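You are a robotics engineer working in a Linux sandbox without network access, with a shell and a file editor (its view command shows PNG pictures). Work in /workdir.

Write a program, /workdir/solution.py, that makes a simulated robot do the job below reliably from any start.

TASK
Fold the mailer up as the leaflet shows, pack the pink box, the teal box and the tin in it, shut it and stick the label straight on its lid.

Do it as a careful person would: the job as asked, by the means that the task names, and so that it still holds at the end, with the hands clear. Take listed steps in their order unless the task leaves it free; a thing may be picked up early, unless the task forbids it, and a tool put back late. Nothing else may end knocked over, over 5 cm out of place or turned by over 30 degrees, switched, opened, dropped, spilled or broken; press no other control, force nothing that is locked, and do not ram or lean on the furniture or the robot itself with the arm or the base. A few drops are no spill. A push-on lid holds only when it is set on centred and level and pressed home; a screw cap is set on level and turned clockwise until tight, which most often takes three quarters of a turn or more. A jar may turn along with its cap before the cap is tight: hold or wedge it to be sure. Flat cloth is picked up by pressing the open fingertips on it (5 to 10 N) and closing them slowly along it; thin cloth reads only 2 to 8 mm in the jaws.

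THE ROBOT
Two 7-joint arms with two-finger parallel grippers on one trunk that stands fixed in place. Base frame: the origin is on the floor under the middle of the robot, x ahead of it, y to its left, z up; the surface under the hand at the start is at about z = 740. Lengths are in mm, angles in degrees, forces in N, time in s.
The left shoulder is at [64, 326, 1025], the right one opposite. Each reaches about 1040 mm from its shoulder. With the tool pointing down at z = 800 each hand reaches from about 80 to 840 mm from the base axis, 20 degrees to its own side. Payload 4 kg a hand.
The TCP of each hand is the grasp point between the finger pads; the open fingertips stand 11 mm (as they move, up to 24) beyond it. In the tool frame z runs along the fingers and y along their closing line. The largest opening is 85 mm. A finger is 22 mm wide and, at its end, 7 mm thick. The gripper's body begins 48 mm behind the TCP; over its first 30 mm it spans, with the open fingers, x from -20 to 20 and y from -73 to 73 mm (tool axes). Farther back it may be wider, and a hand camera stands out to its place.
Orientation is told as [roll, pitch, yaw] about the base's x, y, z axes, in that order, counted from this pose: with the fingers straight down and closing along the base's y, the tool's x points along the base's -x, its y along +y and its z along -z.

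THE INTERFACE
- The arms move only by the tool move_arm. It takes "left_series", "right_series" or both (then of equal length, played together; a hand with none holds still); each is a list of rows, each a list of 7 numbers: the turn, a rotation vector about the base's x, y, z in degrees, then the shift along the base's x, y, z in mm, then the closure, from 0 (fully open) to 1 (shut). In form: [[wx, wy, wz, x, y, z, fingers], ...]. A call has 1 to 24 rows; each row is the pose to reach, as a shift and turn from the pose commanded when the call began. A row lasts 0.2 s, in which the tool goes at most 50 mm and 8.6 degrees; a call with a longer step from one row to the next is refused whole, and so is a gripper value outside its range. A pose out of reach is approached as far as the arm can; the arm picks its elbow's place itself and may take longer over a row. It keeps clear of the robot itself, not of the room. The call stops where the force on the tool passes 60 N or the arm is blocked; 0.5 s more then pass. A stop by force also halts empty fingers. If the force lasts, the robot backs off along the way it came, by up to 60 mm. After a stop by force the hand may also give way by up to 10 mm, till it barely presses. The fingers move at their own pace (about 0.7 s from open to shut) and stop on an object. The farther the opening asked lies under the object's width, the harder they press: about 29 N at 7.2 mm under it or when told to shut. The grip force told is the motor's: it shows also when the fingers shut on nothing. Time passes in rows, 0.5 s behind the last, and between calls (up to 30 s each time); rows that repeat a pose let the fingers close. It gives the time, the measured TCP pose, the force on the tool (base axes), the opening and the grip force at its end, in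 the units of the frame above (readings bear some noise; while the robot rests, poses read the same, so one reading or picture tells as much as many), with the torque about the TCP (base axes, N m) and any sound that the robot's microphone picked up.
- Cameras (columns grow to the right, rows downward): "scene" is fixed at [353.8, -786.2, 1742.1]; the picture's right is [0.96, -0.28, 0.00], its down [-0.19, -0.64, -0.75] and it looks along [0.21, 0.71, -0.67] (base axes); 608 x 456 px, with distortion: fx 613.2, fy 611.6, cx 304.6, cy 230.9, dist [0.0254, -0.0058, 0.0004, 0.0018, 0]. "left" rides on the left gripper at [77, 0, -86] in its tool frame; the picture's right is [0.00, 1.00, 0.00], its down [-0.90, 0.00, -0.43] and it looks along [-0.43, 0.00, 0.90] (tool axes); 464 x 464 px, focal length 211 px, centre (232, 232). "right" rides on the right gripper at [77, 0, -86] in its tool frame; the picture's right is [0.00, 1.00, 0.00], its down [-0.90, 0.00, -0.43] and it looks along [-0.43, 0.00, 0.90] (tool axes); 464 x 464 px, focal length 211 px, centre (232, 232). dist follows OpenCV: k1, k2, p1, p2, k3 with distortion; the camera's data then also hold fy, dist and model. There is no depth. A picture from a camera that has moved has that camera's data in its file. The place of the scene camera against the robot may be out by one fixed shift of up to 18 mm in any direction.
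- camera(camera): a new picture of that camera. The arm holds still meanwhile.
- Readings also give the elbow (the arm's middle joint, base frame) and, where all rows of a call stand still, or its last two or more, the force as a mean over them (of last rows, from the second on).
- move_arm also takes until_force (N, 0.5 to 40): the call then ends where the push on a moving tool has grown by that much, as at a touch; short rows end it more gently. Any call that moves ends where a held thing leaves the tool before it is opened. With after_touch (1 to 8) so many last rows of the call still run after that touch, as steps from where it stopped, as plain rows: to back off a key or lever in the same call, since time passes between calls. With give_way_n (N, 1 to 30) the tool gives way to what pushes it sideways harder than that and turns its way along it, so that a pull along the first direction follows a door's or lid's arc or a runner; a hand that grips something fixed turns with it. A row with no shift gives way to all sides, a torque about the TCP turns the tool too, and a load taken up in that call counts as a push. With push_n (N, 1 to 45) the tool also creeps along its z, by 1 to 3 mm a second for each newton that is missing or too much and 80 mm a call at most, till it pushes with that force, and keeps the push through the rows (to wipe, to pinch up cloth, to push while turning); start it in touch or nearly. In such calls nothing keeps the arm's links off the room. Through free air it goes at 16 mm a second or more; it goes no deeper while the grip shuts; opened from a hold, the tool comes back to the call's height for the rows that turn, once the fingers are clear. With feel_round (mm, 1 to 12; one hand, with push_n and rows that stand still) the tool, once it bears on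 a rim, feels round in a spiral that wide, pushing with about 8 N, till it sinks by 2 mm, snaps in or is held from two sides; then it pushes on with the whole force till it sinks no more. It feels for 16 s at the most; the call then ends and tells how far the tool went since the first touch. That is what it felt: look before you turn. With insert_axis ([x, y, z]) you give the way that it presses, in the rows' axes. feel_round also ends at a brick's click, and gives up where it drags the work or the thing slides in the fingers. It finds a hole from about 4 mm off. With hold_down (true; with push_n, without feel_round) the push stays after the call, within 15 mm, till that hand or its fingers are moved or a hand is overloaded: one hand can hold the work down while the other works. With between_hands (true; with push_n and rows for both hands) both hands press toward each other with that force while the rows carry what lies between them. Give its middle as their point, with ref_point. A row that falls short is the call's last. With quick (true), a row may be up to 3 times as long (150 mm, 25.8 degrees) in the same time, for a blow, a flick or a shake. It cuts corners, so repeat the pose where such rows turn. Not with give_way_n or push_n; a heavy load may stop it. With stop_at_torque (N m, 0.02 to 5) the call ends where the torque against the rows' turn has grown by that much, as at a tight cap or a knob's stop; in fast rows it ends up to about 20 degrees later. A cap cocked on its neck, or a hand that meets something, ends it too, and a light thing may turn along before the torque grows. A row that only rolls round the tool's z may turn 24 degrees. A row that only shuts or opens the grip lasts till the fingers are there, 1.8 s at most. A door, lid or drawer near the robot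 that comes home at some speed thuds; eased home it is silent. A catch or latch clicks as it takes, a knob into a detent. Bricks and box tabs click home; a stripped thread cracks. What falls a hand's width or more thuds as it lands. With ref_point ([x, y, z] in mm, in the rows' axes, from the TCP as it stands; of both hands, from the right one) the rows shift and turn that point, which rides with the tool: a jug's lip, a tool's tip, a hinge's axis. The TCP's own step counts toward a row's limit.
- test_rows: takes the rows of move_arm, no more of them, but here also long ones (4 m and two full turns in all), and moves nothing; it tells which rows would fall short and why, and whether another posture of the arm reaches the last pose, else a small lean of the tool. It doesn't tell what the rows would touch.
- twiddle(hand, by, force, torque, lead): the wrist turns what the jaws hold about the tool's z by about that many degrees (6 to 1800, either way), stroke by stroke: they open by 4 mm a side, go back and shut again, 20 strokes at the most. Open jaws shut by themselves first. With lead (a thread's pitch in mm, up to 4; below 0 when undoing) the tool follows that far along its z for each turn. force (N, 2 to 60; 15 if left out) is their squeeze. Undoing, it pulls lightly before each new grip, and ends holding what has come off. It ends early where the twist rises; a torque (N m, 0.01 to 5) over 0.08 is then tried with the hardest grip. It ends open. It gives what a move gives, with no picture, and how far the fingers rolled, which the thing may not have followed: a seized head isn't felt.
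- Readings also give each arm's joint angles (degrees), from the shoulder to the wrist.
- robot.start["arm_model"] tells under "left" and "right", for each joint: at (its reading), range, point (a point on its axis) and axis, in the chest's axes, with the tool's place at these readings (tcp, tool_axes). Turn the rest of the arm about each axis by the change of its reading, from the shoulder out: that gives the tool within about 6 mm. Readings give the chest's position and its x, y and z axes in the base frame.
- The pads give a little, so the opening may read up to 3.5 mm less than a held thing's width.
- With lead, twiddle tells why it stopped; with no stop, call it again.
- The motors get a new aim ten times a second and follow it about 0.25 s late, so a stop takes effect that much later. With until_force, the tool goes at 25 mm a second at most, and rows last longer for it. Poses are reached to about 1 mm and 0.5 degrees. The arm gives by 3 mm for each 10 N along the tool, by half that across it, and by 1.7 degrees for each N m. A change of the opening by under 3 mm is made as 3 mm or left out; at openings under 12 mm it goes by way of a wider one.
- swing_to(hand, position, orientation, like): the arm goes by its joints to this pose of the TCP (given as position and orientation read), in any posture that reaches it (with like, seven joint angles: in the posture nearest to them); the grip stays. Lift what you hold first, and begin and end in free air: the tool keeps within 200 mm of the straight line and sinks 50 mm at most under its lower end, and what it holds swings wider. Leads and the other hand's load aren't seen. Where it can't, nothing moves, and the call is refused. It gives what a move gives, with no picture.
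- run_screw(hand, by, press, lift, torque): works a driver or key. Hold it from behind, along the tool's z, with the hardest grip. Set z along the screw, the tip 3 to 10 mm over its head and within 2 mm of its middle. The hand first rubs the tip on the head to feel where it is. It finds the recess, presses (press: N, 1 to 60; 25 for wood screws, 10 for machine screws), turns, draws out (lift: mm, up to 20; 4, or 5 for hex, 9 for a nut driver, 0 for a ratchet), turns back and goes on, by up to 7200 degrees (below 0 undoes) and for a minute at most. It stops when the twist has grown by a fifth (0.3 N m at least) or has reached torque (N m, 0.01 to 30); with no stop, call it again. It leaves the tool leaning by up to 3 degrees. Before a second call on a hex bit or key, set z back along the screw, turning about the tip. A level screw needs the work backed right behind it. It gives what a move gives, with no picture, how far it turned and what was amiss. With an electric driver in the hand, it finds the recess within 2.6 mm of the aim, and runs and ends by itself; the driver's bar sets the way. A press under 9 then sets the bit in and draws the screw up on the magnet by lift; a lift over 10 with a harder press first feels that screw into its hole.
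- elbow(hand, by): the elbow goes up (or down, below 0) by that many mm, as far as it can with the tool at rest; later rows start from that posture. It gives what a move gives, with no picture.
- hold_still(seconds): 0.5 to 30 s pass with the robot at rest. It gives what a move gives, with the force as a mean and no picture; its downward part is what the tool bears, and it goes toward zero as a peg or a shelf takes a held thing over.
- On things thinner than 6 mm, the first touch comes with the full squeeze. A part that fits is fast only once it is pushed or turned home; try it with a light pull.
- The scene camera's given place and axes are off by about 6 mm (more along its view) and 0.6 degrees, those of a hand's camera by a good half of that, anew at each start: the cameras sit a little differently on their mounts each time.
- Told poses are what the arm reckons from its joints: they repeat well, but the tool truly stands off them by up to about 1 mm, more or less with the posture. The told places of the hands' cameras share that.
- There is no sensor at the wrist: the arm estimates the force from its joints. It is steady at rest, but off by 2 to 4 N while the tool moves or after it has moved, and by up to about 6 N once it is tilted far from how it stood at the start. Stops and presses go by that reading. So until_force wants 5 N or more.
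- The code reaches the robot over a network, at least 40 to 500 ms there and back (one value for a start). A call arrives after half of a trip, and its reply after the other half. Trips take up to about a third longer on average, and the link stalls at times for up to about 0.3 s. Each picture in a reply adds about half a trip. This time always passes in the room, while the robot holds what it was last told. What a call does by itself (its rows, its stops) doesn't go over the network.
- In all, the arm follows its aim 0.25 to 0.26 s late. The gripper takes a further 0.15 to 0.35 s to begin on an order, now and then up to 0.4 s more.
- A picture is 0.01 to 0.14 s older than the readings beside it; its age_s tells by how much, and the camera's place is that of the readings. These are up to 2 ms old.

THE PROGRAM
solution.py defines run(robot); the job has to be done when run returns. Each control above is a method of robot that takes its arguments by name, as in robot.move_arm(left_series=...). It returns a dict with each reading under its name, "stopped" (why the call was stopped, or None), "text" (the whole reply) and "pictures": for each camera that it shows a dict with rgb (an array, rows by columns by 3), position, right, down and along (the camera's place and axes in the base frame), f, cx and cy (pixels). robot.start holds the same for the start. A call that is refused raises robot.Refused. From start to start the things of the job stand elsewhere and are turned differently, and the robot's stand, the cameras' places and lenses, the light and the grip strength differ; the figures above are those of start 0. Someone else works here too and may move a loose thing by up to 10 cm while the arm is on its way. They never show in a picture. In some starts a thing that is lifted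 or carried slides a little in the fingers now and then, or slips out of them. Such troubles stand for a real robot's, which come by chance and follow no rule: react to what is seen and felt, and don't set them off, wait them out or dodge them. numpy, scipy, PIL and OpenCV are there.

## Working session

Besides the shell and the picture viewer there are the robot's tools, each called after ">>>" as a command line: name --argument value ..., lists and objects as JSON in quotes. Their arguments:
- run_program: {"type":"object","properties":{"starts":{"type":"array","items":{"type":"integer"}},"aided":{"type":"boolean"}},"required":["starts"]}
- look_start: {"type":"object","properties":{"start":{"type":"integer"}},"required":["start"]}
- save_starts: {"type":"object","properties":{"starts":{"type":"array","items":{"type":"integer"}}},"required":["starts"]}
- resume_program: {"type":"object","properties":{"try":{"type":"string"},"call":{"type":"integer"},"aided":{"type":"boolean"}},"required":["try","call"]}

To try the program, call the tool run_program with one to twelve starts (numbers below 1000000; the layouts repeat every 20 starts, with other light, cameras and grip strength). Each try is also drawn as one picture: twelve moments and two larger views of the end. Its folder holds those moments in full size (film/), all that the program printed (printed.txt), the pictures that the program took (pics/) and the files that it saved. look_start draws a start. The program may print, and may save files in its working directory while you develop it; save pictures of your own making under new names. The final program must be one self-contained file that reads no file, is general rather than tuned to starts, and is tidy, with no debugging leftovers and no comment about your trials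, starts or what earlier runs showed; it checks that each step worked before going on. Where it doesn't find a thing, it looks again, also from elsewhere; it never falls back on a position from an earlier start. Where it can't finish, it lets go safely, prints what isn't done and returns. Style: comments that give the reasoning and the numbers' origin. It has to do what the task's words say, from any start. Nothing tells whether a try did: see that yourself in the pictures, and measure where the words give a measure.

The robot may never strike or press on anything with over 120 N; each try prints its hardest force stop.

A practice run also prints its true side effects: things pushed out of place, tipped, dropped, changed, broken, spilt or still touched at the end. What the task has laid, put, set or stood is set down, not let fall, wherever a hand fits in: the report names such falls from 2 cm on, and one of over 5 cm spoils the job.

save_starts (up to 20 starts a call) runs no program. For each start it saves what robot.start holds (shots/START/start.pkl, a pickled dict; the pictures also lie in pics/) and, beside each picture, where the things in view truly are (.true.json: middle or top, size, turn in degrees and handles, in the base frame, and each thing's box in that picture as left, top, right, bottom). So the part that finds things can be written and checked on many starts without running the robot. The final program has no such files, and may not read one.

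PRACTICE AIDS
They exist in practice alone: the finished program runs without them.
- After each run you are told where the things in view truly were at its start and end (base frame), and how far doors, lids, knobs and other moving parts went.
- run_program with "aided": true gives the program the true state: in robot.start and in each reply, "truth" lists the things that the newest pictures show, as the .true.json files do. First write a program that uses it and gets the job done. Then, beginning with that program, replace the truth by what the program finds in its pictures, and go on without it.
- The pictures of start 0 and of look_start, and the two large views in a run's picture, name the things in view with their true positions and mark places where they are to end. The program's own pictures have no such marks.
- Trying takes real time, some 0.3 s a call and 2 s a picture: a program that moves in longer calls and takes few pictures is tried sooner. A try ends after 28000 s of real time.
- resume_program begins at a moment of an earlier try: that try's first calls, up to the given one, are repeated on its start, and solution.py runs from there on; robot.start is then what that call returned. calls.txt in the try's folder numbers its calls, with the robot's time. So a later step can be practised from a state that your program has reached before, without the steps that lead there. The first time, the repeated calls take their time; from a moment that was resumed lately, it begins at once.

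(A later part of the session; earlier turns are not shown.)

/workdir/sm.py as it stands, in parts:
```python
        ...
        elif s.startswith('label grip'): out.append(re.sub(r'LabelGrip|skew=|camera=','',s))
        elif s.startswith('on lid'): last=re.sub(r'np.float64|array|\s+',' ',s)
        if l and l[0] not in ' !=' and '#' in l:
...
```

```bash
cd /workdir && python3 sm.py 065 | sed 's/np.float64//g'
```

```text
[065_start3] DONE ['end 331 878.1'] minq=0.7 maxerr=1.3 sw=15 clicks=2 [' on lid 586,51,-83 err -1.6,0.2,0.6 tilt 3 ( ([21.3, -1.6, 0. ]),  (1.6))']
    ear left (-1,1,1) 6/6 | ear left (-1,-1,1) 3/3 | label grip right (corner=-1, 30, 1) | in hand [ 1.3 -2.6  0. ] -1.2 0.88 ('true', array([-0.,  1., 76.]), 0)
[065_start4] DONE ['end 356 1008.4'] minq=0.63 maxerr=4.0 sw=19 clicks=2 [' on lid 587,-19,-87 err -1.3,-1.0,-0.2 tilt 3 ( ([18.2, 0.9, 0. ]),  (0.5))']
    ear right (-1,1,1) 18/18 | ear left (-1,-1,1) 6/6 | look #262 t=736 q=0.90 559,5,-87 err -4.0,0.5,0.0  llw=70(68) rlw=64(68) | label grip right (corner=-1, 15, 1) | stop #329 stopped in row 2 (right hand): the held thing left the tool; the commanded pose is now the measured one [] | in hand [-1.8 -0.3  0. ] -0.0 0.87 ('true', array([ 1., -0., 77.]), -1)
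[065_start5] DONE ['end 341 867.3'] minq=0.73 maxerr=2.1 sw=15 clicks=2 [' on lid 583,-7,-85 err 0.6,1.2,0.3 tilt 3 ( ([19.6, -1.2, 0. ]),  (-0.8))']
    ear left (-1,-1,1) 11/11 | ear left (-1,-1,1) 4/4 | stop #201 stopped in row 7 (left hand): the held thing left the tool; the commanded pose is now the measured one [] | !! While trying to pack the pink box: stopped in row 7 (left hand): the held thing left the tool; the commanded pose is now the measured one | AGAIN pack the pink box #206 | stop #222 stopped in row 7 (left hand): the held thing left the tool; the commanded pose is now the measured one [] | !! While trying to pack the teal box: stopped in row 7 (left hand): the held thing left the tool; the commanded pose is now the measured one | AGAIN pack the teal box #227 | label grip right (corner=-1, 15, -1) | in hand [-0.8 -5.6  0. ] 0.7 0.87 ('true', array([ 1.,  2., 78.]), -2)
[065_start8] FAIL ['end 340 934.2'] minq=0.64 maxerr=2.9 sw=19 clicks=2 []
    tin #19 521,351,175 err 0.4,4.6,28.5 | ear right (-1,-1,1) 26/26 | ear left (-1,-1,1) 4/4 | stop #122 stopped in row 19 (left hand): the force on the tool passed its limit at 60 N (the readings are from after the stop); the commanded pose is  | !! While trying to crease the front wall: stopped in row 19 (left hand): the force on the tool passed its limit at 60 N (the readings are from after t | AGAIN crease the front wall #131 | pink box #224 428,365,-23 err 3.9,0.3,1.1 | !! While trying to pack the pink box: the left hand missed the pink box (its jaws read 30.1 mm) | pink box #239 391,310,-22 err -4.6,-1.1,2.1 | AGAIN pack the pink box #239 | teal box #253 753,275,-126 err 3.3,0.9,-0.5 | AGAIN shut the lid #315 | AGAIN shut the lid #324 | !! Stopped: could not shut the lid. Not done: shut the lid, stick the label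 on.
[065_start9] DONE ['end 338 1010.9'] minq=0.65 maxerr=2.3 sw=14 clicks=2 [' on lid 595,9,-84 err -2.1,1.2,0.6 tilt 3 ( ([20.8, 0.3, 0. ]),  (0.2))']
    ear left (-1,1,1) 8/8 | ear left (-1,-1,1) 4/4 | label grip right (corner=-1, 15, 1) | in hand [-2.7 -1.6  0. ] -0.4 0.89 ('true', array([ 3.,  3., 77.]), -1)
[065_start10] FAIL ['end 46 119.3'] minq=0 maxerr=0 sw=4 clicks=0 []
    !! Stopped: there is no free place on the table. Not done: lay the blank out, raise the back wall, raise the front wall, close the sides, pack the thi
[065_start11] DONE ['end 350 1018.0'] minq=0.7 maxerr=2.5 sw=13 clicks=2 [' on lid 596,34,-85 err -2.4,0.1,-0.2 tilt 3 ( ([19.4, -0.2, 0. ]),  (1.2))']
    refused swing_to it found no way there; nothing moved | ear left (1,-1,1) 26/26 | !! While trying to drag the mailer: the left hand missed the ear (its jaws read 0.0 mm) | ear left (1,-1,1) 26/26 | ear left (-1,-1,1) 3/3 | label grip right (corner=1, 0, 1) | in hand [-1.6  1.2  0. ] -0.7 0.85 ('true', array([ 0., -1., 78.]), 1)
[065_start13] DONE ['end 339 946.6'] minq=0.68 maxerr=2.6 sw=15 clicks=2 [' on lid 586,13,-84 err -0.1,0.3,0.3 tilt 3 ( ([17.8, 0.8, 0. ]),  (0.5))']
    !! While trying to move the teal box aside: the left hand missed the teal box (its jaws read 30.0 mm) | ear left (-1,-1,1) 8/8 | ear left (-1,-1,1) 4/4 | label grip right (corner=-1, 30, 1) | in hand [-2.2 -0.1  0. ] -0.0 0.88 ('true', array([ 2., -1., 77.]), -1)
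[065_start14] DONE ['end 321 869.0'] minq=0.63 maxerr=2.3 sw=14 clicks=2 [' on lid 589,-4,-81 err -1.9,0.6,-0.1 tilt 3 ( ([19.1, 1.1, 0. ]),  (-0.1))']
    ear left (-1,1,1) 5/5 | ear left (-1,-1,1) 3/3 | label grip right (corner=1, 45, 1) | in hand [0.6 1.5 0. ] -2.0 0.87 ('true', array([-1., -1., 77.]), 2)
[065_start16] DONE ['end 322 851.7'] minq=0.72 maxerr=2.2 sw=14 clicks=2 [' on lid 593,-19,-86 err 0.6,0.4,-0.4 tilt 3 ( ([19.1, 0.4, 0. ]),  (-1.1))']
    ear left (-1,-1,1) 12/12 | ear left (-1,-1,1) 4/4 | label grip right (corner=-1, 15, 1) | in hand [-1.2 -2.4  0. ] 0.4 0.87 ('true', array([ 2.,  1., 77.]), -1)
[065_start17] DONE ['end 364 1027.6'] minq=0.73 maxerr=3.0 sw=13 clicks=2 [' on lid 587,13,-86 err -2.2,0.9,-0.9 tilt 3 ( ([21., 2., 0.]),  (0.8))']
    !! While trying to move the pink box aside: the left hand missed the pink box (its jaws read 30.3 mm) | AGAIN move the pink box aside #30 | ear left (-1,1,1) 7/7 | ear left (-1,-1,1) 4/4 | label grip right (corner=-1, 30, -1) | in hand [1.4 3.1 0. ] 1.9 0.87 ('true', array([-0., -1., 77.]), -3)
[065_start19] FAIL ['end 257 651.4'] minq=0.63 maxerr=4.4 sw=13 clicks=2 []
    tin #41 778,390,164 err 3.3,-0.6,38.6 | ear left (-1,-1,1) 7/7 | ear left (-1,-1,1) 3/3 | stop #213 stopped in row 12 (left hand): the held thing left the tool; the commanded pose is now the measured one [] | !! While trying to pack the teal box: stopped in row 12 (left hand): the held thing left the tool; the commanded pose is now the measured one | AGAIN pack the teal box #220 | !! While trying to pack the teal box: the left hand missed the teal box (its jaws read 50.4 mm) | look #230 t=603 q=0.68 567,43,-92 err 2.8,-4.4,1.0 | AGAIN pack the teal box #230 | !! While trying to pack the teal box: the left hand missed the teal box (its jaws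 read 50.4 mm) | look #240 t=622 q=0.79 568,49,-92 err 2.0,-3.7,1.4 | AGAIN pack the teal box #240 | !! While trying to pack the teal box: the left hand missed the teal box (its jaws read 50.9 mm) | !! Stopped: could not pack the teal box. Not done: pack the things, shut the lid, stick the label on.
```

```bash
cd /workdir && wc -l src/*.py && cat src/a_base.py src/b_robot.py
```

```text
  188 src/a_base.py
  247 src/b_robot.py
  314 src/c_sight.py
  334 src/d_fold.py
  115 src/e_move.py
   58 src/f_items.py
  140 src/g_label.py
  351 src/h_job.py
  121 src/z_dev.py
   42 src/z_tools.py
 1910 total
"""Fold a roll-end mailer, pack it, shut it and label it, with two arms.

The hand cameras fit a jointed model of the mailer to its outline against the table.
Every step starts from such a fit, and the next fit tells whether it worked or has to
be done again. Lengths are in mm, angles in degrees, forces in N.

The mailer's own frame has its origin under the middle of the floor panel, x along
the box's length, y toward the lid and z up. The work is done with y pointing away
from the robot, so that each hand has one end of the box to itself.
"""
from collections import namedtuple
from contextlib import suppress
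from itertools import chain, product

import cv2
import numpy as np
from scipy.ndimage import map_coordinates
from scipy.spatial.transform import Rotation

TABLE = 740.0
LEFT, RIGHT = -1, 1     # sign of the mailer's x on that side
FRONT, BACK = -1, 1     # sign of the mailer's y at that wall
SQUARE = -90.0          # the mailer's yaw with its front wall toward the robot
X, Y, Z = np.eye(3)


class Trouble(Exception):
    """A step could not be carried through."""


class OutOfReach(Trouble):
    """The arm fell short of a pose, without having touched anything."""


# ------------------------------------------------------------------------ geometry

def vec(*values):
    return np.array(values, float)


def unit(v):
    return np.asarray(v, float) / np.linalg.norm(v)


def sin(degrees):
    return np.sin(np.radians(degrees))


def cos(degrees):
    return np.cos(np.radians(degrees))


def wrap(degrees, period=360):
    return (degrees + period / 2) % period - period / 2


def spin(rotvec):
    """Rotation matrix of a rotation vector in degrees."""
    return cv2.Rodrigues(np.radians(np.asarray(rotvec, float)))[0]


def spin_of(R):
    return Rotation.from_matrix(R).as_rotvec(degrees=True)


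def tool(z, x):
    """Tool axes: fingers along z, camera as nearly toward x as that allows."""
    z = unit(z)
    x = unit(x - np.dot(x, z) * z)
    return np.c_[x, np.cross(z, x), z]


def leaning(side, out, front, camera=-Y):
    """A tool that points down, its top leaning out to one side and to the front."""
    return spin(X * front) @ tool((-side * sin(out), 0, -cos(out)), camera)


def pinching(along, across, slant, camera=1):
    """Jaws flat on a flap that runs `along`, coming at its edge `slant` toward `across`."""
    return tool(-along * cos(slant) - across * sin(slant),
                camera * (along * sin(slant) - across * cos(slant)))


def tip_reach(gap):
    """How far the fingertips stand beyond the TCP: they swing on links 57 mm long."""
    return np.sqrt(57.15 ** 2 - (gap / 2 - 5.5) ** 2) - 32.7


class Pose(namedtuple('Pose', 'p R gap')):
    """Place and axes of the TCP, and the opening of the jaws."""

    def opened(self, gap):
        return self._replace(gap=gap)

    def backed(self, distance):
        return self._replace(p=self.p - self.R[:, 2] * distance)

    def raised(self, distance):
        return self._replace(p=self.p + Z * distance)

    def above(self, height):
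        return self.raised(max(0, TABLE + height - self.p[2]))


class Frame:
    def __init__(self, origin, R):
        self.origin, self.R = np.asarray(origin, float), R

    @classmethod
    def on_table(cls, x, y, yaw):
        return cls((x, y, TABLE), spin(Z * yaw))

    def at(self, points):
        return np.asarray(points, float) @ self.R.T + self.origin

    def local(self, points):
        return (np.asarray(points, float) - self.origin) @ self.R

    def shifted(self, *offset):
        return Frame(self.at(offset), self.R)

    def hinged(self, pivot, rotvec):
        """This frame turned about a line through `pivot`, both given in its own axes."""
        R = spin(rotvec)
        return Frame(self.at(pivot - R @ pivot), self.R @ R)

    def tip(self, point, R, gap=0, spot=(0, 0, 0)):
        """The pose that puts the middle of the fingertips, or a `spot` off it, at `point`."""
        R = self.R @ R
        return Pose(self.at(point) - R @ (Z * tip_reach(gap) + spot), R, gap)

    def pad(self, point, R, gap, toward, ahead=0):
        """The same for the end of one pad: that of the finger on the side `toward`."""
        return self.tip(point, R, gap, (0, np.sign(R[:, 1] @ toward) * gap / 2, ahead))


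def sweep(pose_at, *keys, step=6):
    """Poses from the first key (left out) through the others, at most `step` apart."""
    keys = [np.atleast_1d(key).astype(float) for key in keys]
    poses = []
    for a, b in zip(keys, keys[1:]):
        n = max(1, int(np.ceil(np.abs(b - a).max() / step)))
        poses += [pose_at(*(a + (b - a) * k / n)) for k in range(1, n + 1)]
    return poses


def rows_through(start, poses, step=48, turn=8.4):
    """Cut the way into rows within the interface's limits (50 mm, 8.6 or, rolling, 24 degrees)."""
    rows = []
    for goal in poses:
        shift, rotvec = goal.p - start.p, spin_of(goal.R @ start.R.T)
        rolls = np.linalg.norm(shift) + np.linalg.norm(np.cross(rotvec, start.R[:, 2])) < 1e-3
        n = max(np.linalg.norm(shift) / step, np.linalg.norm(rotvec) / (23 if rolls else turn))
        n = max(1, int(np.ceil(n - 1e-6)))
        rows += [Pose(start.p + shift * k / n, spin(rotvec * k / n) @ start.R, goal.gap)
                 for k in range(1, n + 1)]
        start = goal
    return rows


def lean_and_heading(R):
    """Split tool axes into a lean from the vertical (a rotation vector) and the camera's heading."""
    axis = np.cross(-Z, R[:, 2])
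    size = np.linalg.norm(axis)
    lean = axis / max(size, 1e-9) * np.degrees(np.arctan2(size, -R[2, 2]))
    camera = spin(-lean) @ R[:, 0]
    return lean, np.degrees(np.arctan2(camera[1], camera[0]))


def upright(heading):
    return tool(-Z, vec(cos(heading), sin(heading), 0))


def crossing(start, goal, long_way=False):
    """From one pose to another in free air. Large turns are made first, on the spot."""
    (lean0, heading0), (lean1, heading1) = lean_and_heading(start.R), lean_and_heading(goal.R)
    change = wrap(heading1 - heading0)
    if long_way:
        change -= 360 * np.sign(change)
    poses = []
    if abs(change) > 60:
        poses = [Pose(start.p, spin(lean0) @ upright(heading0 + change * k / 4), goal.gap)
                 for k in range(1, 5)]
        heading0, change = heading0 + change, 0
    n = max(1, int(np.ceil((abs(change) + np.linalg.norm(lean1 - lean0)) / 25)))
    return poses + [Pose(start.p + (goal.p - start.p) * k / n,
                         spin(lean0 + (lean1 - lean0) * k / n) @ upright(heading0 + change * k / n),
                         goal.gap) for k in range(1, n + 1)]
# ----------------------------------------------------------------------- the robot

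CLEAR = 235         # a TCP this high passes over the upright lid, which ends at 188
ALOFT = 300         # from here the arm may swing by its joints, which dips the tool by up to 50
ROOM = 14           # degrees that every joint should keep from its stops
HOME = vec(-25, 14, -42, 90, 10, 80, -17)   # elbow up and out, every joint far from its stops
TOOL_DOWN = np.diag([-1.0, 1.0, -1.0])


class Arm:
    """The arm's kinematics, to tell beforehand whether a step would run a joint into its stop."""

    def __init__(self, start, name):
        model = start['arm_model'][name]
        chest, axes = np.array(start['chest position']), np.array(start['chest axes'])
        self.rest = np.array(model['at'])
        self.low, self.high = np.array(model['range'], float).T
        self.low[3] += 10   # a nearly straight elbow has no strength and follows poorly
        self.points = np.array(model['point']) @ axes + chest
        self.axes = np.array([unit(a) for a in np.array(model['axis']) @ axes])
        self.tcp = np.array(model['tcp']) @ axes + chest
        self.R = Rotation.from_matrix((np.array(model['tool_axes']) @ axes).T).as_matrix()

    def forward(self, joints):
        R, t = np.eye(3), np.zeros(3)
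        points, axes = np.zeros((7, 3)), np.zeros((7, 3))
        for i, change in enumerate(joints - self.rest):
            points[i], axes[i] = R @ self.points[i] + t, R @ self.axes[i]
            R = R @ spin(self.axes[i] * change)
            t = points[i] - R @ self.points[i]
        return R @ self.tcp + t, R @ self.R, points, axes

    def solve(self, joints, pose, rounds=10):
        """The nearest joint angles that give the pose (damped least squares), or None."""
        for _ in range(rounds):
            p, R, points, axes = self.forward(joints)
            error = np.r_[(pose.p - p) / 300, cv2.Rodrigues(pose.R @ R.T)[0].ravel()]
            if np.abs(error).max() < 2e-3:
                return joints
            J = np.vstack([np.cross(axes, p - points).T / 300, axes.T])
            change = J.T @ np.linalg.solve(J @ J.T + 1e-3 * np.eye(6), error)
            joints = joints + np.degrees(change * min(1, 0.4 / np.abs(change).max()))
        return None

    def room(self, joints, start, poses):
        """The least distance of any joint from a stop, on the way and on rising from its end."""
        least = 90.0
        for pose in rows_through(start, [*poses, self.lifted(poses[-1], ALOFT)], 70, 17):
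            joints = self.solve(joints, pose)
            if joints is None:
                return -90.0
            least = min(least, (joints - self.low).min(), (self.high - joints).min())
            if least < -10:
                break
        return least

    def stretch(self, pose):
        """From the shoulder to the wrist, which lies 310 mm behind the TCP. The arm is 735 mm long."""
        return pose.backed(310).p - self.points[1]

    def lifted(self, pose, height):
        """The pose at that height; far out, the tool has to lean toward the shoulder for it."""
        if pose.p[2] >= TABLE + height:
            return pose
        pose = pose.above(height)
        for _ in range(20):
            if np.linalg.norm(self.stretch(pose)) > 700:
                pose = pose._replace(R=spin(2 * unit(np.cross(pose.R[:, 2], self.stretch(pose)))) @ pose.R)
        return pose

    def hop(self, start, goal, height, back=0, long_way=False):
        """Rise to `height`, cross over, and come down; the last `back` mm run along the fingers."""
        rise, near = self.lifted(start, height), goal.backed(back)
        poses = [rise] + crossing(rise, self.lifted(near, height), long_way) + [near, goal]
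        return [b for a, b in zip([start] + poses, poses)
                if b.gap != a.gap or not (np.allclose(a.p, b.p) and np.allclose(a.R, b.R))] or [goal]

    def postures(self, pose):
        """Joint angles for the pose: elbow more or less out to its own side, wrist either way."""
        found = []
        for out in (15, 45, 75):
            for wrist in ((0, 70, -90), (0, 70, 90), (120, -70, 0), (-120, -70, 0)):
                joints = self.solve(np.r_[-0.5 * out, 25 + 0.6 * out, -out, 95, wrist], pose, 40)
                if joints is not None:
                    joints = wrap(joints)
                    inside = min((joints - self.low).min(), (self.high - joints).min()) > 8
                    if inside and not any(np.abs(joints - q).max() < 12 for q in found):
                        found.append(joints)
        return found


class Hand:
    def __init__(self, rig, name, side):
        self.rig, self.name, self.side = rig, name, side
        self.arm = Arm(rig.robot.start, name)
        self.aim = self.pose        # the pose last commanded; rows count from it
        self.mount = np.zeros(6)    # shift and turn of the camera off its told place

    def read(self, what):
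        return np.array(self.rig.reading[f'{self.name}_{what}'], float)

    @property
    def gap(self):
        return float(self.read('finger_gap'))

    @property
    def pose(self):
        R = Rotation.from_euler('xyz', self.read('orientation'), degrees=True).as_matrix()
        return Pose(self.read('position'), R @ TOOL_DOWN, min(85.0, self.gap))

    def go(self, *poses, step=48, turn=8.4, **options):
        return self.rig.play({self: rows_through(self.aim, poses, step, turn)}, **options)

    def plans(self, poses, height=CLEAR, back=0):
        """(room, way to the first pose) for turning the short and the long way round."""
        for long_way in (False, True):
            way = self.arm.hop(self.aim, poses[0], height, back, long_way)
            yield self.arm.room(self.read('joint angles'), self.aim, way + poses[1:]), way

    def way_to(self, poses, height=CLEAR, back=0):
        """A way to the first pose from which the others can be followed; may change posture."""
        def best_plan():
            best = (-np.inf, None)
            for plan in self.plans(poses, height, back):
                best = max(best, plan, key=lambda plan: plan[0])
                if best[0] >= ROOM:
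                    break
            return best

        room, way = best_plan()
        if room < ROOM:
            choices = [q for rated, q in self.better_postures(poses, height, back) if rated > max(room + 4, 1)]
            if self.change_posture(poses[0].R, choices):
                room, way = best_plan()
        if room < 1 and self.change_posture(upright(0), [HOME]):
            room, way = best_plan()
        if room < 1:
            raise Trouble(f'the {self.name} arm cannot reach')
        return way

    def best_room(self, poses, height=CLEAR):
        """The room that `reach` could get for these poses, in this posture or another."""
        if any(np.linalg.norm(self.arm.stretch(pose)) > 735 for pose in poses):
            return -90.0
        room = max(room for room, _ in self.plans(poses, height))
        return room if room >= ROOM else max([room] + [r for r, _ in self.better_postures(poses, height)])

    def reach(self, poses, height=CLEAR, back=0):
        self.go(*self.way_to(poses, height, back))

    def station(self, R):
        """Where the arm changes posture: its wrist before the shoulder, the TCP above everything."""
        wrist = self.arm.points[1] + vec(380, 0, 0)
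        wrist[1] = -self.side * 280
        p = wrist + 310 * R[:, 2]
        return Pose(vec(p[0], p[1], TABLE + 330), R, self.aim.gap)

    def better_postures(self, poses, height=CLEAR, back=0):
        """(room, joint angles) at the station, the best first; a short swing counts for a little."""
        station, now = self.station(poses[0].R), self.read('joint angles')
        way = self.arm.hop(station, poses[0], height, back) + poses[1:]
        rated = [(self.arm.room(q, station, way), q) for q in self.arm.postures(station)]
        return sorted(rated, key=lambda r: np.abs(r[1] - now).max() / 30 - min(r[0], 30))

    def change_posture(self, R, choices):
        if choices:
            with suppress(OutOfReach):  # with a joint at its stop, the swing is the only way on
                self.go(self.arm.lifted(self.aim, ALOFT))
        return any(self.swing(self.station(R), joints) for joints in choices)

    def swing(self, pose, joints):
        angles = Rotation.from_matrix(pose.R @ TOOL_DOWN).as_euler('xyz', degrees=True)
        try:
            self.rig.reading = self.rig.robot.swing_to(
                hand=self.name, position=pose.p.tolist(), orientation=angles.tolist(),
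                like=joints.tolist())
        except self.rig.robot.Refused:
            return False
        self.aim = self.pose.opened(self.aim.gap)
        return True

    def parking(self):
        """Out on the hand's own side, clear of the other arm's work."""
        return Pose(vec(470, -self.side * 360, TABLE + ALOFT), upright(lean_and_heading(self.aim.R)[1]), 60)

    def withdraw(self):
        """Let go of whatever the jaws are on, and back out along the fingers."""
        loose = self.pose.opened(min(85, self.gap + 16))
        for poses in ([loose] * 5, [loose.backed(50)], [self.arm.lifted(loose.backed(50), CLEAR)]):
            with suppress(Trouble):
                self.go(*poses, step=20)

    def picture(self):
        return View(self.rig.robot.camera(camera=self.name)['pictures'][self.name], self)


class Rig:
    def __init__(self, robot):
        self.robot, self.reading = robot, robot.start
        self.hands = {LEFT: Hand(self, 'left', LEFT), RIGHT: Hand(self, 'right', RIGHT)}
        self.clicks = 0

    def together(self, poses_of, step=48, turn=8.4):
        """Move both hands at once; `poses_of` gives the poses for a side."""
        return self.play({hand: rows_through(hand.aim, poses_of(side), step, turn)
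                          for side, hand in self.hands.items()})

    def send(self, sides, pose_of):
        """Bring these hands through free air, each to its pose, at the same time."""
        hands = [self.hands[side] for side in sides]
        ways = {hand: hand.way_to([pose_of(hand)]) for hand in hands}
        self.play({hand: rows_through(hand.aim, way) for hand, way in ways.items()})

    def pause(self, seconds):
        self.reading = self.robot.hold_still(seconds=seconds)

    def play(self, rows, carrying=False, **options):
        """Send the rows, 24 to a call. Returns whether `until_force` ended them at a touch."""
        length = max(map(len, rows.values()))
        rows = {hand: r + r[-1:] * (length - len(r)) for hand, r in rows.items()}
        while any(rows.values()):
            series = {f'{hand.name}_series':
                      [[*spin_of(row.R @ hand.aim.R.T).tolist(), *(row.p - hand.aim.p).tolist(),
                        float(1 - row.gap / 85)] for row in r[:24]] for hand, r in rows.items()}
            try:
                self.reading = self.robot.move_arm(**series, **options)
            except self.robot.Refused as refusal:
                raise Trouble(f'a move was refused: {refusal}')
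            stopped, short = self.reading['stopped'], 'out of reach' in self.reading['text']
            self.clicks += 'click' in str(self.reading.get('heard'))
            if not (stopped or short):
                for hand, r in rows.items():
                    hand.aim, rows[hand] = r[:24][-1], r[24:]
                continue
            row = int(stopped.split('row ')[1].split()[0]) if 'row ' in (stopped or '') else 1
            for hand, r in rows.items():
                hand.aim = hand.pose.opened(r[min(row, len(r)) - 1].gap)
            if stopped and 'left the tool' in stopped and not carrying:
                # Card that slides out between two fingers counts as let go; that is no fault.
                rows = {hand: rows_through(hand.aim, r[row - 1:]) for hand, r in rows.items()}
                return self.play(rows, **options)
            if stopped and 'until_force' in options and 'left the tool' not in stopped:
                return True
            raise Trouble(stopped) if stopped else OutOfReach('a pose was out of reach')
        return False
```

```bash
cd /workdir && cat src/h_job.py src/f_items.py
```

```text
# -------------------------------------------------------------------------- the job

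BOTH = (LEFT, RIGHT)
OVERVIEWS = ((600, 260, 10), (470, 200, 0), (620, 380, 25), (620, 140, 25))   # x, sideways, lean


class Job:
    def __init__(self, robot):
        self.rig = Rig(robot)
        self.hands = self.rig.hands
        self.state = None       # the mailer's place and the angles of its creases
        self.items, self.label, self.table = {}, None, None
        self.first_place = self.place = None
        self.packed = []

    @property
    def box(self):
        return frame_of(self.state)

    # Looking

    def pictures(self, sides, pose_of):
        self.rig.send(sides, pose_of)
        return [self.hands[side].picture() for side in sides]

    def overviews(self, views=()):
        """More and more pictures of the whole table, from one place after another."""
        for x, y, lean in OVERVIEWS:
            views = [*views, *self.pictures(BOTH, lambda hand: Pose(
                vec(x, -hand.side * y, TABLE + 340), spin(-Y * lean) @ upright(0), 85))]
            yield views

    def survey(self):
        """Find everything, and fit the cameras' mounts to the blank seen from all round."""
        views = [View(self.rig.robot.start['pictures'][hand.name], hand) for hand in self.hands.values()]
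        self.rig.together(lambda side: [self.hands[side].aim.above(330)])
        for hand in self.hands.values():
            hand.swing(hand.station(upright(0)), HOME)
        for views in self.overviews(views):
            self.state, quality = fit(MAILER, views, Map.blank(views), POSE_DOUBT)
            if quality > 0.4:
                break
        else:
            raise Trouble('the flat mailer is not to be seen')
        x, y, _ = self.box.at(HUB)
        spot = Frame.on_table(min(x, 620), y, SQUARE)
        # Turning tells a shift of the camera from one of the blank; height tells it from a tilt.
        views += self.pictures(BOTH, lambda hand: Pose(spot.at((hand.side * 130, -50, 150)), upright(0), 85))
        views += self.pictures(BOTH, lambda hand: viewpoint(spot, hand.side, -hand.side * 90))
        views += self.pictures(BOTH, lambda hand: Pose(spot.at((hand.side * 130, 40, 150)), upright(180), 85))
        self.state, quality = fit(MAILER, views, self.state, POSE_DOUBT, list(self.hands.values()))
        if quality < 0.6:
            raise Trouble('the pictures of the mailer do not agree')
        self.label = self.find_label(views)
        self.items = {name: self.find_item(name, views) for name in ITEMS}
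        self.table = Map(views, mailer_solids(self.state) + self.item_solids())

    def find(self, what, shape, z, views, plausible=lambda state, views: True):
        for views in chain([views], self.overviews()):
            for state in sightings(shape, views, z):
                if plausible(state, views):
                    return state
        raise Trouble(f'the {what} is not to be seen')

    def find_item(self, name, views):
        return self.find(name, SHAPES[name], 0, views)

    def find_label(self, views):
        def on_feeder(state, views):
            top = frame_of(state).at([(x, y, FEEDER_TOP) for x in (-40, 0, 40) for y in (50, 90)])
            return max(view.sample(np.uint8(view.masks['feeder']), view.project(top)).mean()
                       for view in views) > 0.8

        return self.find('label', LABEL, FEEDER_TOP, views, on_feeder)

    def item_solids(self, but=None):
        return [SHAPES[name].solids(item)[0] for name, item in self.items.items() if name != but]

    def look(self, sides=BOTH, expect=()):
        """Fit the mailer anew. The creases in `expect` have just been worked and may stand anywhere."""
        expect = dict(expect)
        creases = [(name, np.arange(min(0, angle - 10), 111, 10)) for name, angle in expect.items()]
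        doubt = {**POSE_DOUBT, **{name: 15 if name in expect else 2 for name in PANELS}}
        guess = {**self.state, **expect}
        spot = Frame.on_table(min(guess['x'], 620), guess['y'], SQUARE)
        for turn in (0, 60, -120):
            views = self.pictures(sides, lambda hand: viewpoint(
                spot, hand.side, lean_and_heading(hand.aim.R)[1] + turn))
            for span in (16, 120):      # near where it was; failing that, wherever it was moved
                places = [(name, guess[name] + np.linspace(-span, span, 17) * scale)
                          for name, scale in (('x', 1), ('y', 1), ('yaw', 0.5))]
                state = search(MAILER, views, guess, (places + creases) * (1 if span == 16 else 3))
                state, quality = fit(MAILER, views, state, doubt)
                if quality > 0.6:
                    self.state = state
                    return views
        raise Trouble('the mailer is not to be seen')

    # Doing and checking

    def attempt(self, what, act, sides=BOTH):
        """Run an action; if it goes wrong, the hands at work let go and back out."""
        try:
            act()
            return True
        except Trouble as trouble:
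            print(f'While trying to {what}: {trouble}')
            for side in sides:
                self.hands[side].withdraw()
            return False

    def fold(self, what, act, least, expect, sides=BOTH):
        """Do it until the creases stand at their `least` angles; `expect` is how they usually rest."""
        for _ in range(3):
            went_well = self.attempt(what, act, sides)
            self.look(sides, expect if went_well else {name: self.state[name] for name in expect})
            if all(self.state[name] >= angle for name, angle in least.items()):
                return
        raise Trouble(f'could not {what}')

    def park(self, *sides):
        self.rig.send(sides, Hand.parking)

    def lies_at(self, goal, near):
        return (np.linalg.norm(self.box.origin - goal.origin) < near
                and abs(wrap(self.state['yaw'] - SQUARE)) < near / 2)

    # Making room

    def handle_item(self, name, leans, offset, way_of):
        """Look at the thing from close by, take it, and set it down at the end of its way."""
        hand = self.hands[LEFT]
        others = [item for other, item in self.items.items() if other != name]
        for _ in range(4):
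            item = self.items[name]
            for lean, frame in product(leans, grip_frames(self.table, name, item, others)):
                grip = item_grip(frame, lean, offset)
                poses = [grip.opened(66).backed(120), grip, *way_of(frame, lean)]
                if hand.best_room(poses) > 6:
                    break
            else:
                raise Trouble(f'the {name} is out of reach')
            hand.reach(poses)
            now = self.items[name] = self.find_item(name, [hand.picture()])
            turned = 0 if name == 'tin' else wrap(now['yaw'] - item['yaw'], 90)
            if np.hypot(now['x'] - item['x'], now['y'] - item['y']) < 12 and abs(turned) < 12:
                if np.linalg.norm(hand.aim.p - poses[0].p) > 5:     # it had to look from elsewhere
                    hand.reach(poses)
                frame = Frame(frame_of(now).origin + Z * now['z'], spin(Z * turned) @ frame.R)
                return carry_item(hand, name, item_grip(frame, lean, offset), way_of(frame, lean))
        raise Trouble(f'the {name} does not stay put')

    def clear(self, solids):
        """Move the things that lie on these solids' ground, or too far out to be packed from there."""
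        taken = Map.paint(solids, 45)

        def in_the_way(name):
            item = self.items[name]
            return Map.holds(taken, item) or np.hypot(item['x'] - 60, item['y'] - 330) > 760

        for _ in range(3 * len(ITEMS)):
            name = next(filter(in_the_way, ITEMS), None)
            if name is None:
                return
            spot = free_spot(self.table, Map.paint(solids, 55) | Map.paint(self.item_solids(name), 68),
                             self.items[name])

            def way(frame, lean):
                there = Frame(spot, frame.R)
                return [item_grip(frame, lean, 0, SKIM), item_grip(there, lean, 0, SKIM),
                        item_grip(there, lean, 0, -1)]

            self.park(RIGHT)
            self.attempt(f'move the {name} aside', lambda: self.handle_item(name, (12, 25, 38), 0, way), [LEFT])
            self.items[name] = self.find_item(name, [self.hands[LEFT].picture()])
        raise Trouble('could not clear a place for the mailer')

    def bring_to(self, goal, walls):
        """Drag the mailer there by an ear of one of these walls, which still lie flat."""
        for _ in range(8):
            if self.lies_at(goal, 10):
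                return
            frames = route(self.table, self.state, goal)
            own = [self.box.local(solid) for solid in mailer_solids(self.state)]
            self.clear([frame.at(solid) for frame in frames for solid in own]
                       + [frame.at(zone) for frame in (goal, self.place) for zone in LOW_ZONES])
            self.park(*BOTH)
            hand, ear, count = choose_ear(self.rig, self.table, self.state, self.items, walls, frames)
            name = ('ear', ear.side, ear.wall)
            if self.attempt('drag the mailer',
                            lambda: drag_by_ear(hand, ear, self.state[name] < 30, frames[:count])):
                end = frames[count - 1]
                self.state.update(x=end.origin[0], y=end.origin[1], yaw=spin_of(end.R)[2])
            self.look(expect={name: 45 if ear.side == LEFT else 13})
        raise Trouble('could not bring the mailer to its place')

    def lay_out(self):
        """The back wall is worked from behind, so the mailer lies nearer for that than for the rest."""
        edge, standing = self.table.edge, {**self.state, 'back': 90}
        self.place = work_place(self.table, standing, self.items,
                                np.arange(max(545, edge + 55), max(585, edge + 60), 10), (565, 30))
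        nearest = max(470, edge + 35)
        self.first_place = work_place(self.table, self.state, self.items,
                                      np.arange(nearest, max(541, nearest + 1), 10), (520, self.place.origin[1]))
        self.clear([frame.at(zone) for frame in (self.first_place, self.place) for zone in LOW_ZONES])
        self.bring_to(self.first_place, (BACK, FRONT))

    def keep_in_place(self):
        if not self.lies_at(self.place, 20):
            frames = route(self.table, self.state, self.place)
            if self.attempt('put the box back', lambda: drag_by_wall(self.rig, self.box, frames)):
                self.state.update(x=self.place.origin[0], y=self.place.origin[1], yaw=SQUARE)
            self.look()

    # Folding

    def raise_wall(self, wall):
        name = 'back' if wall == BACK else 'front'
        left, right = ('ear', LEFT, wall), ('ear', RIGHT, wall)
        self.fold(f'bend the {name} wall up',
                  lambda: bend_wall(self.rig, self.box, wall, self.state[left] < 30),
                  {name: 45}, {name: 67, left: 13})
        self.fold(f'crease the {name} wall', lambda: crease_wall(self.rig, self.box, wall, self.state[name]),
                  {name: 80}, {name: 89, left: -39, right: -39})

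    def raise_back_wall(self):
        self.raise_wall(BACK)

    def raise_front_wall(self):
        self.bring_to(self.place, (FRONT,))
        self.raise_wall(FRONT)

    def close_side(self, side):
        rig, holder = self.rig, self.hands[-side]
        ears = [('ear', side, wall) for wall in (BACK, FRONT)]
        outer, top, inner = (('outer', side), ('top', side), ('inner', side))
        self.keep_in_place()
        for _ in range(3):
            held = self.box
            if self.attempt('hold the front wall', lambda: take_front_wall(rig, held, holder.side)):
                break
            self.look()
        else:
            raise Trouble('could not hold the front wall')
        self.fold('fold the ears in', lambda: fold_ears(rig, self.box, side),
                  dict.fromkeys(ears, 55), dict.fromkeys(ears, 83), [side])
        self.fold('lift the side flap', lambda: scoop_side(rig, self.box, side, held),
                  {outer: 18}, {outer: 33}, [side])
        self.fold('roll the side wall', lambda: roll_side(rig, self.box, side, self.state[top] + self.state[inner] > 40),
                  {outer: 80, top: 60, inner: 60}, dict.fromkeys((outer, top, inner), 90), [side])
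        leave_front_wall(holder, held)
        self.state.update(dict.fromkeys(ears, 90))
        self.look()

    def close_sides(self):
        for side in BOTH:
            self.close_side(side)

    def pack(self):
        self.keep_in_place()
        self.park(RIGHT)
        for name, (x, y, offset) in SLOTS.items():
            def way(frame, lean):
                beside, slot = self.box.shifted(-215, -10, 0), self.box.shifted(x, y, 3)
                return [item_grip(frame, lean, offset, z) for frame, z
                        in ((frame, SKIM), (beside, SKIM), (beside, 61), (slot, 58), (slot, -1))]

            for _ in range(4):
                self.attempt(f'pack the {name}', lambda: self.handle_item(name, (12,), offset, way), [LEFT])
                views = self.look([LEFT])
                if self.inside(name, views):
                    del self.items[name]
                    break
                self.items[name] = self.find_item(name, views)
            else:
                raise Trouble(f'could not pack the {name}')

    def inside(self, name, views):
        """Whether half of the thing's top or more shows between the walls."""
        spots = self.box.at([(x, y, 25) for x in range(-84, 85, 3) for y in range(-48, 49, 3)])
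        return max(view.sample(np.uint8(view.masks[name]), view.project(spots)).sum()
                   for view in views) * 3 ** 2 > 750

    def shut(self):
        rig, wings = self.rig, [('wing', side) for side in BOTH]
        self.keep_in_place()
        self.look()
        self.fold('bend the wings in', lambda: bend_wings(rig, self.box),
                  dict.fromkeys(wings, 45), dict.fromkeys(wings, 67))
        self.fold('crease the wings', lambda: crease_wings(rig, self.box),
                  dict.fromkeys(wings, 82), dict.fromkeys(wings, 97))
        holder, held = hold_side_wall(rig, self.box), self.box
        self.fold('bend the tuck flap', lambda: bend_tuck(rig, self.box), {'tuck': 30}, {'tuck': 46}, [RIGHT])
        self.fold('shut the lid', lambda: shut_lid(rig, self.box), {'lid': 77},
                  {'lid': 90, 'tuck': 90}, [RIGHT])
        holder.go(on_side_wall(held, LEFT, 5), on_side_wall(held, LEFT, 120))
        self.state.update(dict.fromkeys(wings, 90))
        self.look(expect={'lid': 90})
        if self.state['lid'] < 77:
            raise Trouble('the lid has come open again')

    # Labelling

    def label_place(self):
        return self.box.shifted(*LABEL_PLACE)

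    def move_label(self):
        close = frame_of(self.label).tip((0, -30, 180), leaning(RIGHT, 0, 15), 85)
        self.label = self.find_label(self.pictures([RIGHT], lambda hand: close))
        feeder, place = frame_of(self.label), self.label_place()
        self.park(*BOTH)
        hand, grip = choose_label_grip(self.rig, feeder, place)
        hand.reach(grip.all_poses(feeder, place), 190, back=40)
        peel_label(hand, grip, feeder)
        lay_label(hand, grip, place)

    def label_on_lid(self):
        return label_at(self.look(), self.label_place())

    def stick_label(self):
        for _ in range(3):
            self.attempt('move the label', self.move_label)
            label = self.label_on_lid()
            if label:
                break
        else:
            raise Trouble('could not get the label onto the lid')
        self.park(LEFT)
        press_label(self.hands[RIGHT], Frame.on_table(label['x'], label['y'], label['yaw']))
        label = self.label_on_lid()
        if not label or abs(wrap(label['yaw'] - self.state['yaw'], 180)) > 6:
            raise Trouble('the label does not lie straight on the lid')


def run(robot):
    job = Job(robot)
    steps = [('find the things', job.survey), ('lay the blank out', job.lay_out),
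             ('raise the back wall', job.raise_back_wall), ('raise the front wall', job.raise_front_wall),
             ('close the sides', job.close_sides), ('pack the things', job.pack),
             ('shut the lid', job.shut), ('stick the label on', job.stick_label)]
    try:
        while steps:
            steps[0][1]()
            del steps[0]
        print('The mailer is folded, packed, shut and labelled.')
    except Trouble as trouble:
        print(f'Stopped: {trouble}. Not done: {", ".join(what for what, _ in steps)}.')
        for hand in job.hands.values():
            hand.withdraw()
    with suppress(Trouble):
        job.park(*BOTH)
# -------------------------------------------------------------------------- packing
#
# The left hand does it, its jaws closing along the box. It leans 12 degrees to the front and
# takes each thing a little before its middle, to keep off the upright lid.

SLOTS = {'pink box': (-46, 19, 8), 'teal box': (46, 19, 8), 'tin': (0, -12, 5)}   # x, y, grip's offset
SKIM = 36   # things travel this high: over the others (24), yet too low to come to harm


def item_grip(frame, lean, offset, z=0, gap=30):
    """On a thing that stands `z` over the frame. Asking for 30 mm gives the full squeeze."""
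    return frame.tip((0, -offset, 11 + z), leaning(LEFT, 0, lean), 42).opened(gap)


def grip_frames(table, name, item, others):
    """The frames in which the jaws fit the thing, the best first: room beside it, the arm straight on."""
    shoulder = np.degrees(np.arctan2(item['y'] - 330, item['x'] - 60)) - 90
    yaws = (shoulder + vec(15, -30, 60) if name == 'tin'
            else shoulder + wrap(item['yaw'] - shoulder + vec(0, 90), 180))

    def drawback(frame):
        fingers = frame.at([(side * 42, y, 0) for side in (LEFT, RIGHT) for y in (-18, 4)])
        room = min([table.clearance(fingers).min() - 12]
                   + [np.linalg.norm(fingers - frame_of(other).origin, axis=1).min() - 32 for other in others])
        return 10 * max(0, -room) + abs(wrap(spin_of(frame.R)[2] - shoulder - 10))

    return sorted([Frame.on_table(item['x'], item['y'], yaw).shifted(0, 0, item['z']) for yaw in yaws],
                  key=drawback)


def carry_item(hand, name, grip, way):
    """Take the thing, carry it along the poses, and set it down at the last one by touch."""
    hand.go(grip.opened(66).backed(32))
    if hand.go(grip.opened(66), until_force=12):
        raise Trouble(f'a finger met something beside the {name}')
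    hand.go(*[grip] * 5)
    check_grip(hand, 37, 47, f'the {name}')
    hand.go(*way[:-1], step=40, carrying=True)
    check_grip(hand, 37, 47, f'the {name}')
    if hand.go(way[-1], until_force=12, carrying=True) and hand.aim.p[2] > way[-1].p[2] + 12:
        hand.go(way[-2], *way[:-2][::-1], step=40, carrying=True)
        hand.go(grip, until_force=12, carrying=True)
        raise Trouble(f'the {name} met something on its way down, and was put back')
    loose = hand.aim.opened(52)
    hand.go(*[loose] * 4, loose.raised(90), step=20)


def free_spot(table, taken, item):
    """The nearest place that is out of the way and in easy reach of the left hand."""
    reach = np.hypot(Map.CELLS[:, 0] - 60, Map.CELLS[:, 1] - 330)
    good = ((table.field.ravel() > 58) & ~taken.ravel() & (Map.CELLS[:, 0] > table.edge + 50)
            & (reach > 370) & (reach < 730) & (Map.CELLS[:, 1] > 150))
    if not good.any():
        raise Trouble('there is no free place on the table')
    spots = Map.CELLS[good]
    return spots[np.linalg.norm(spots - frame_of(item).origin, axis=1).argmin()]
```

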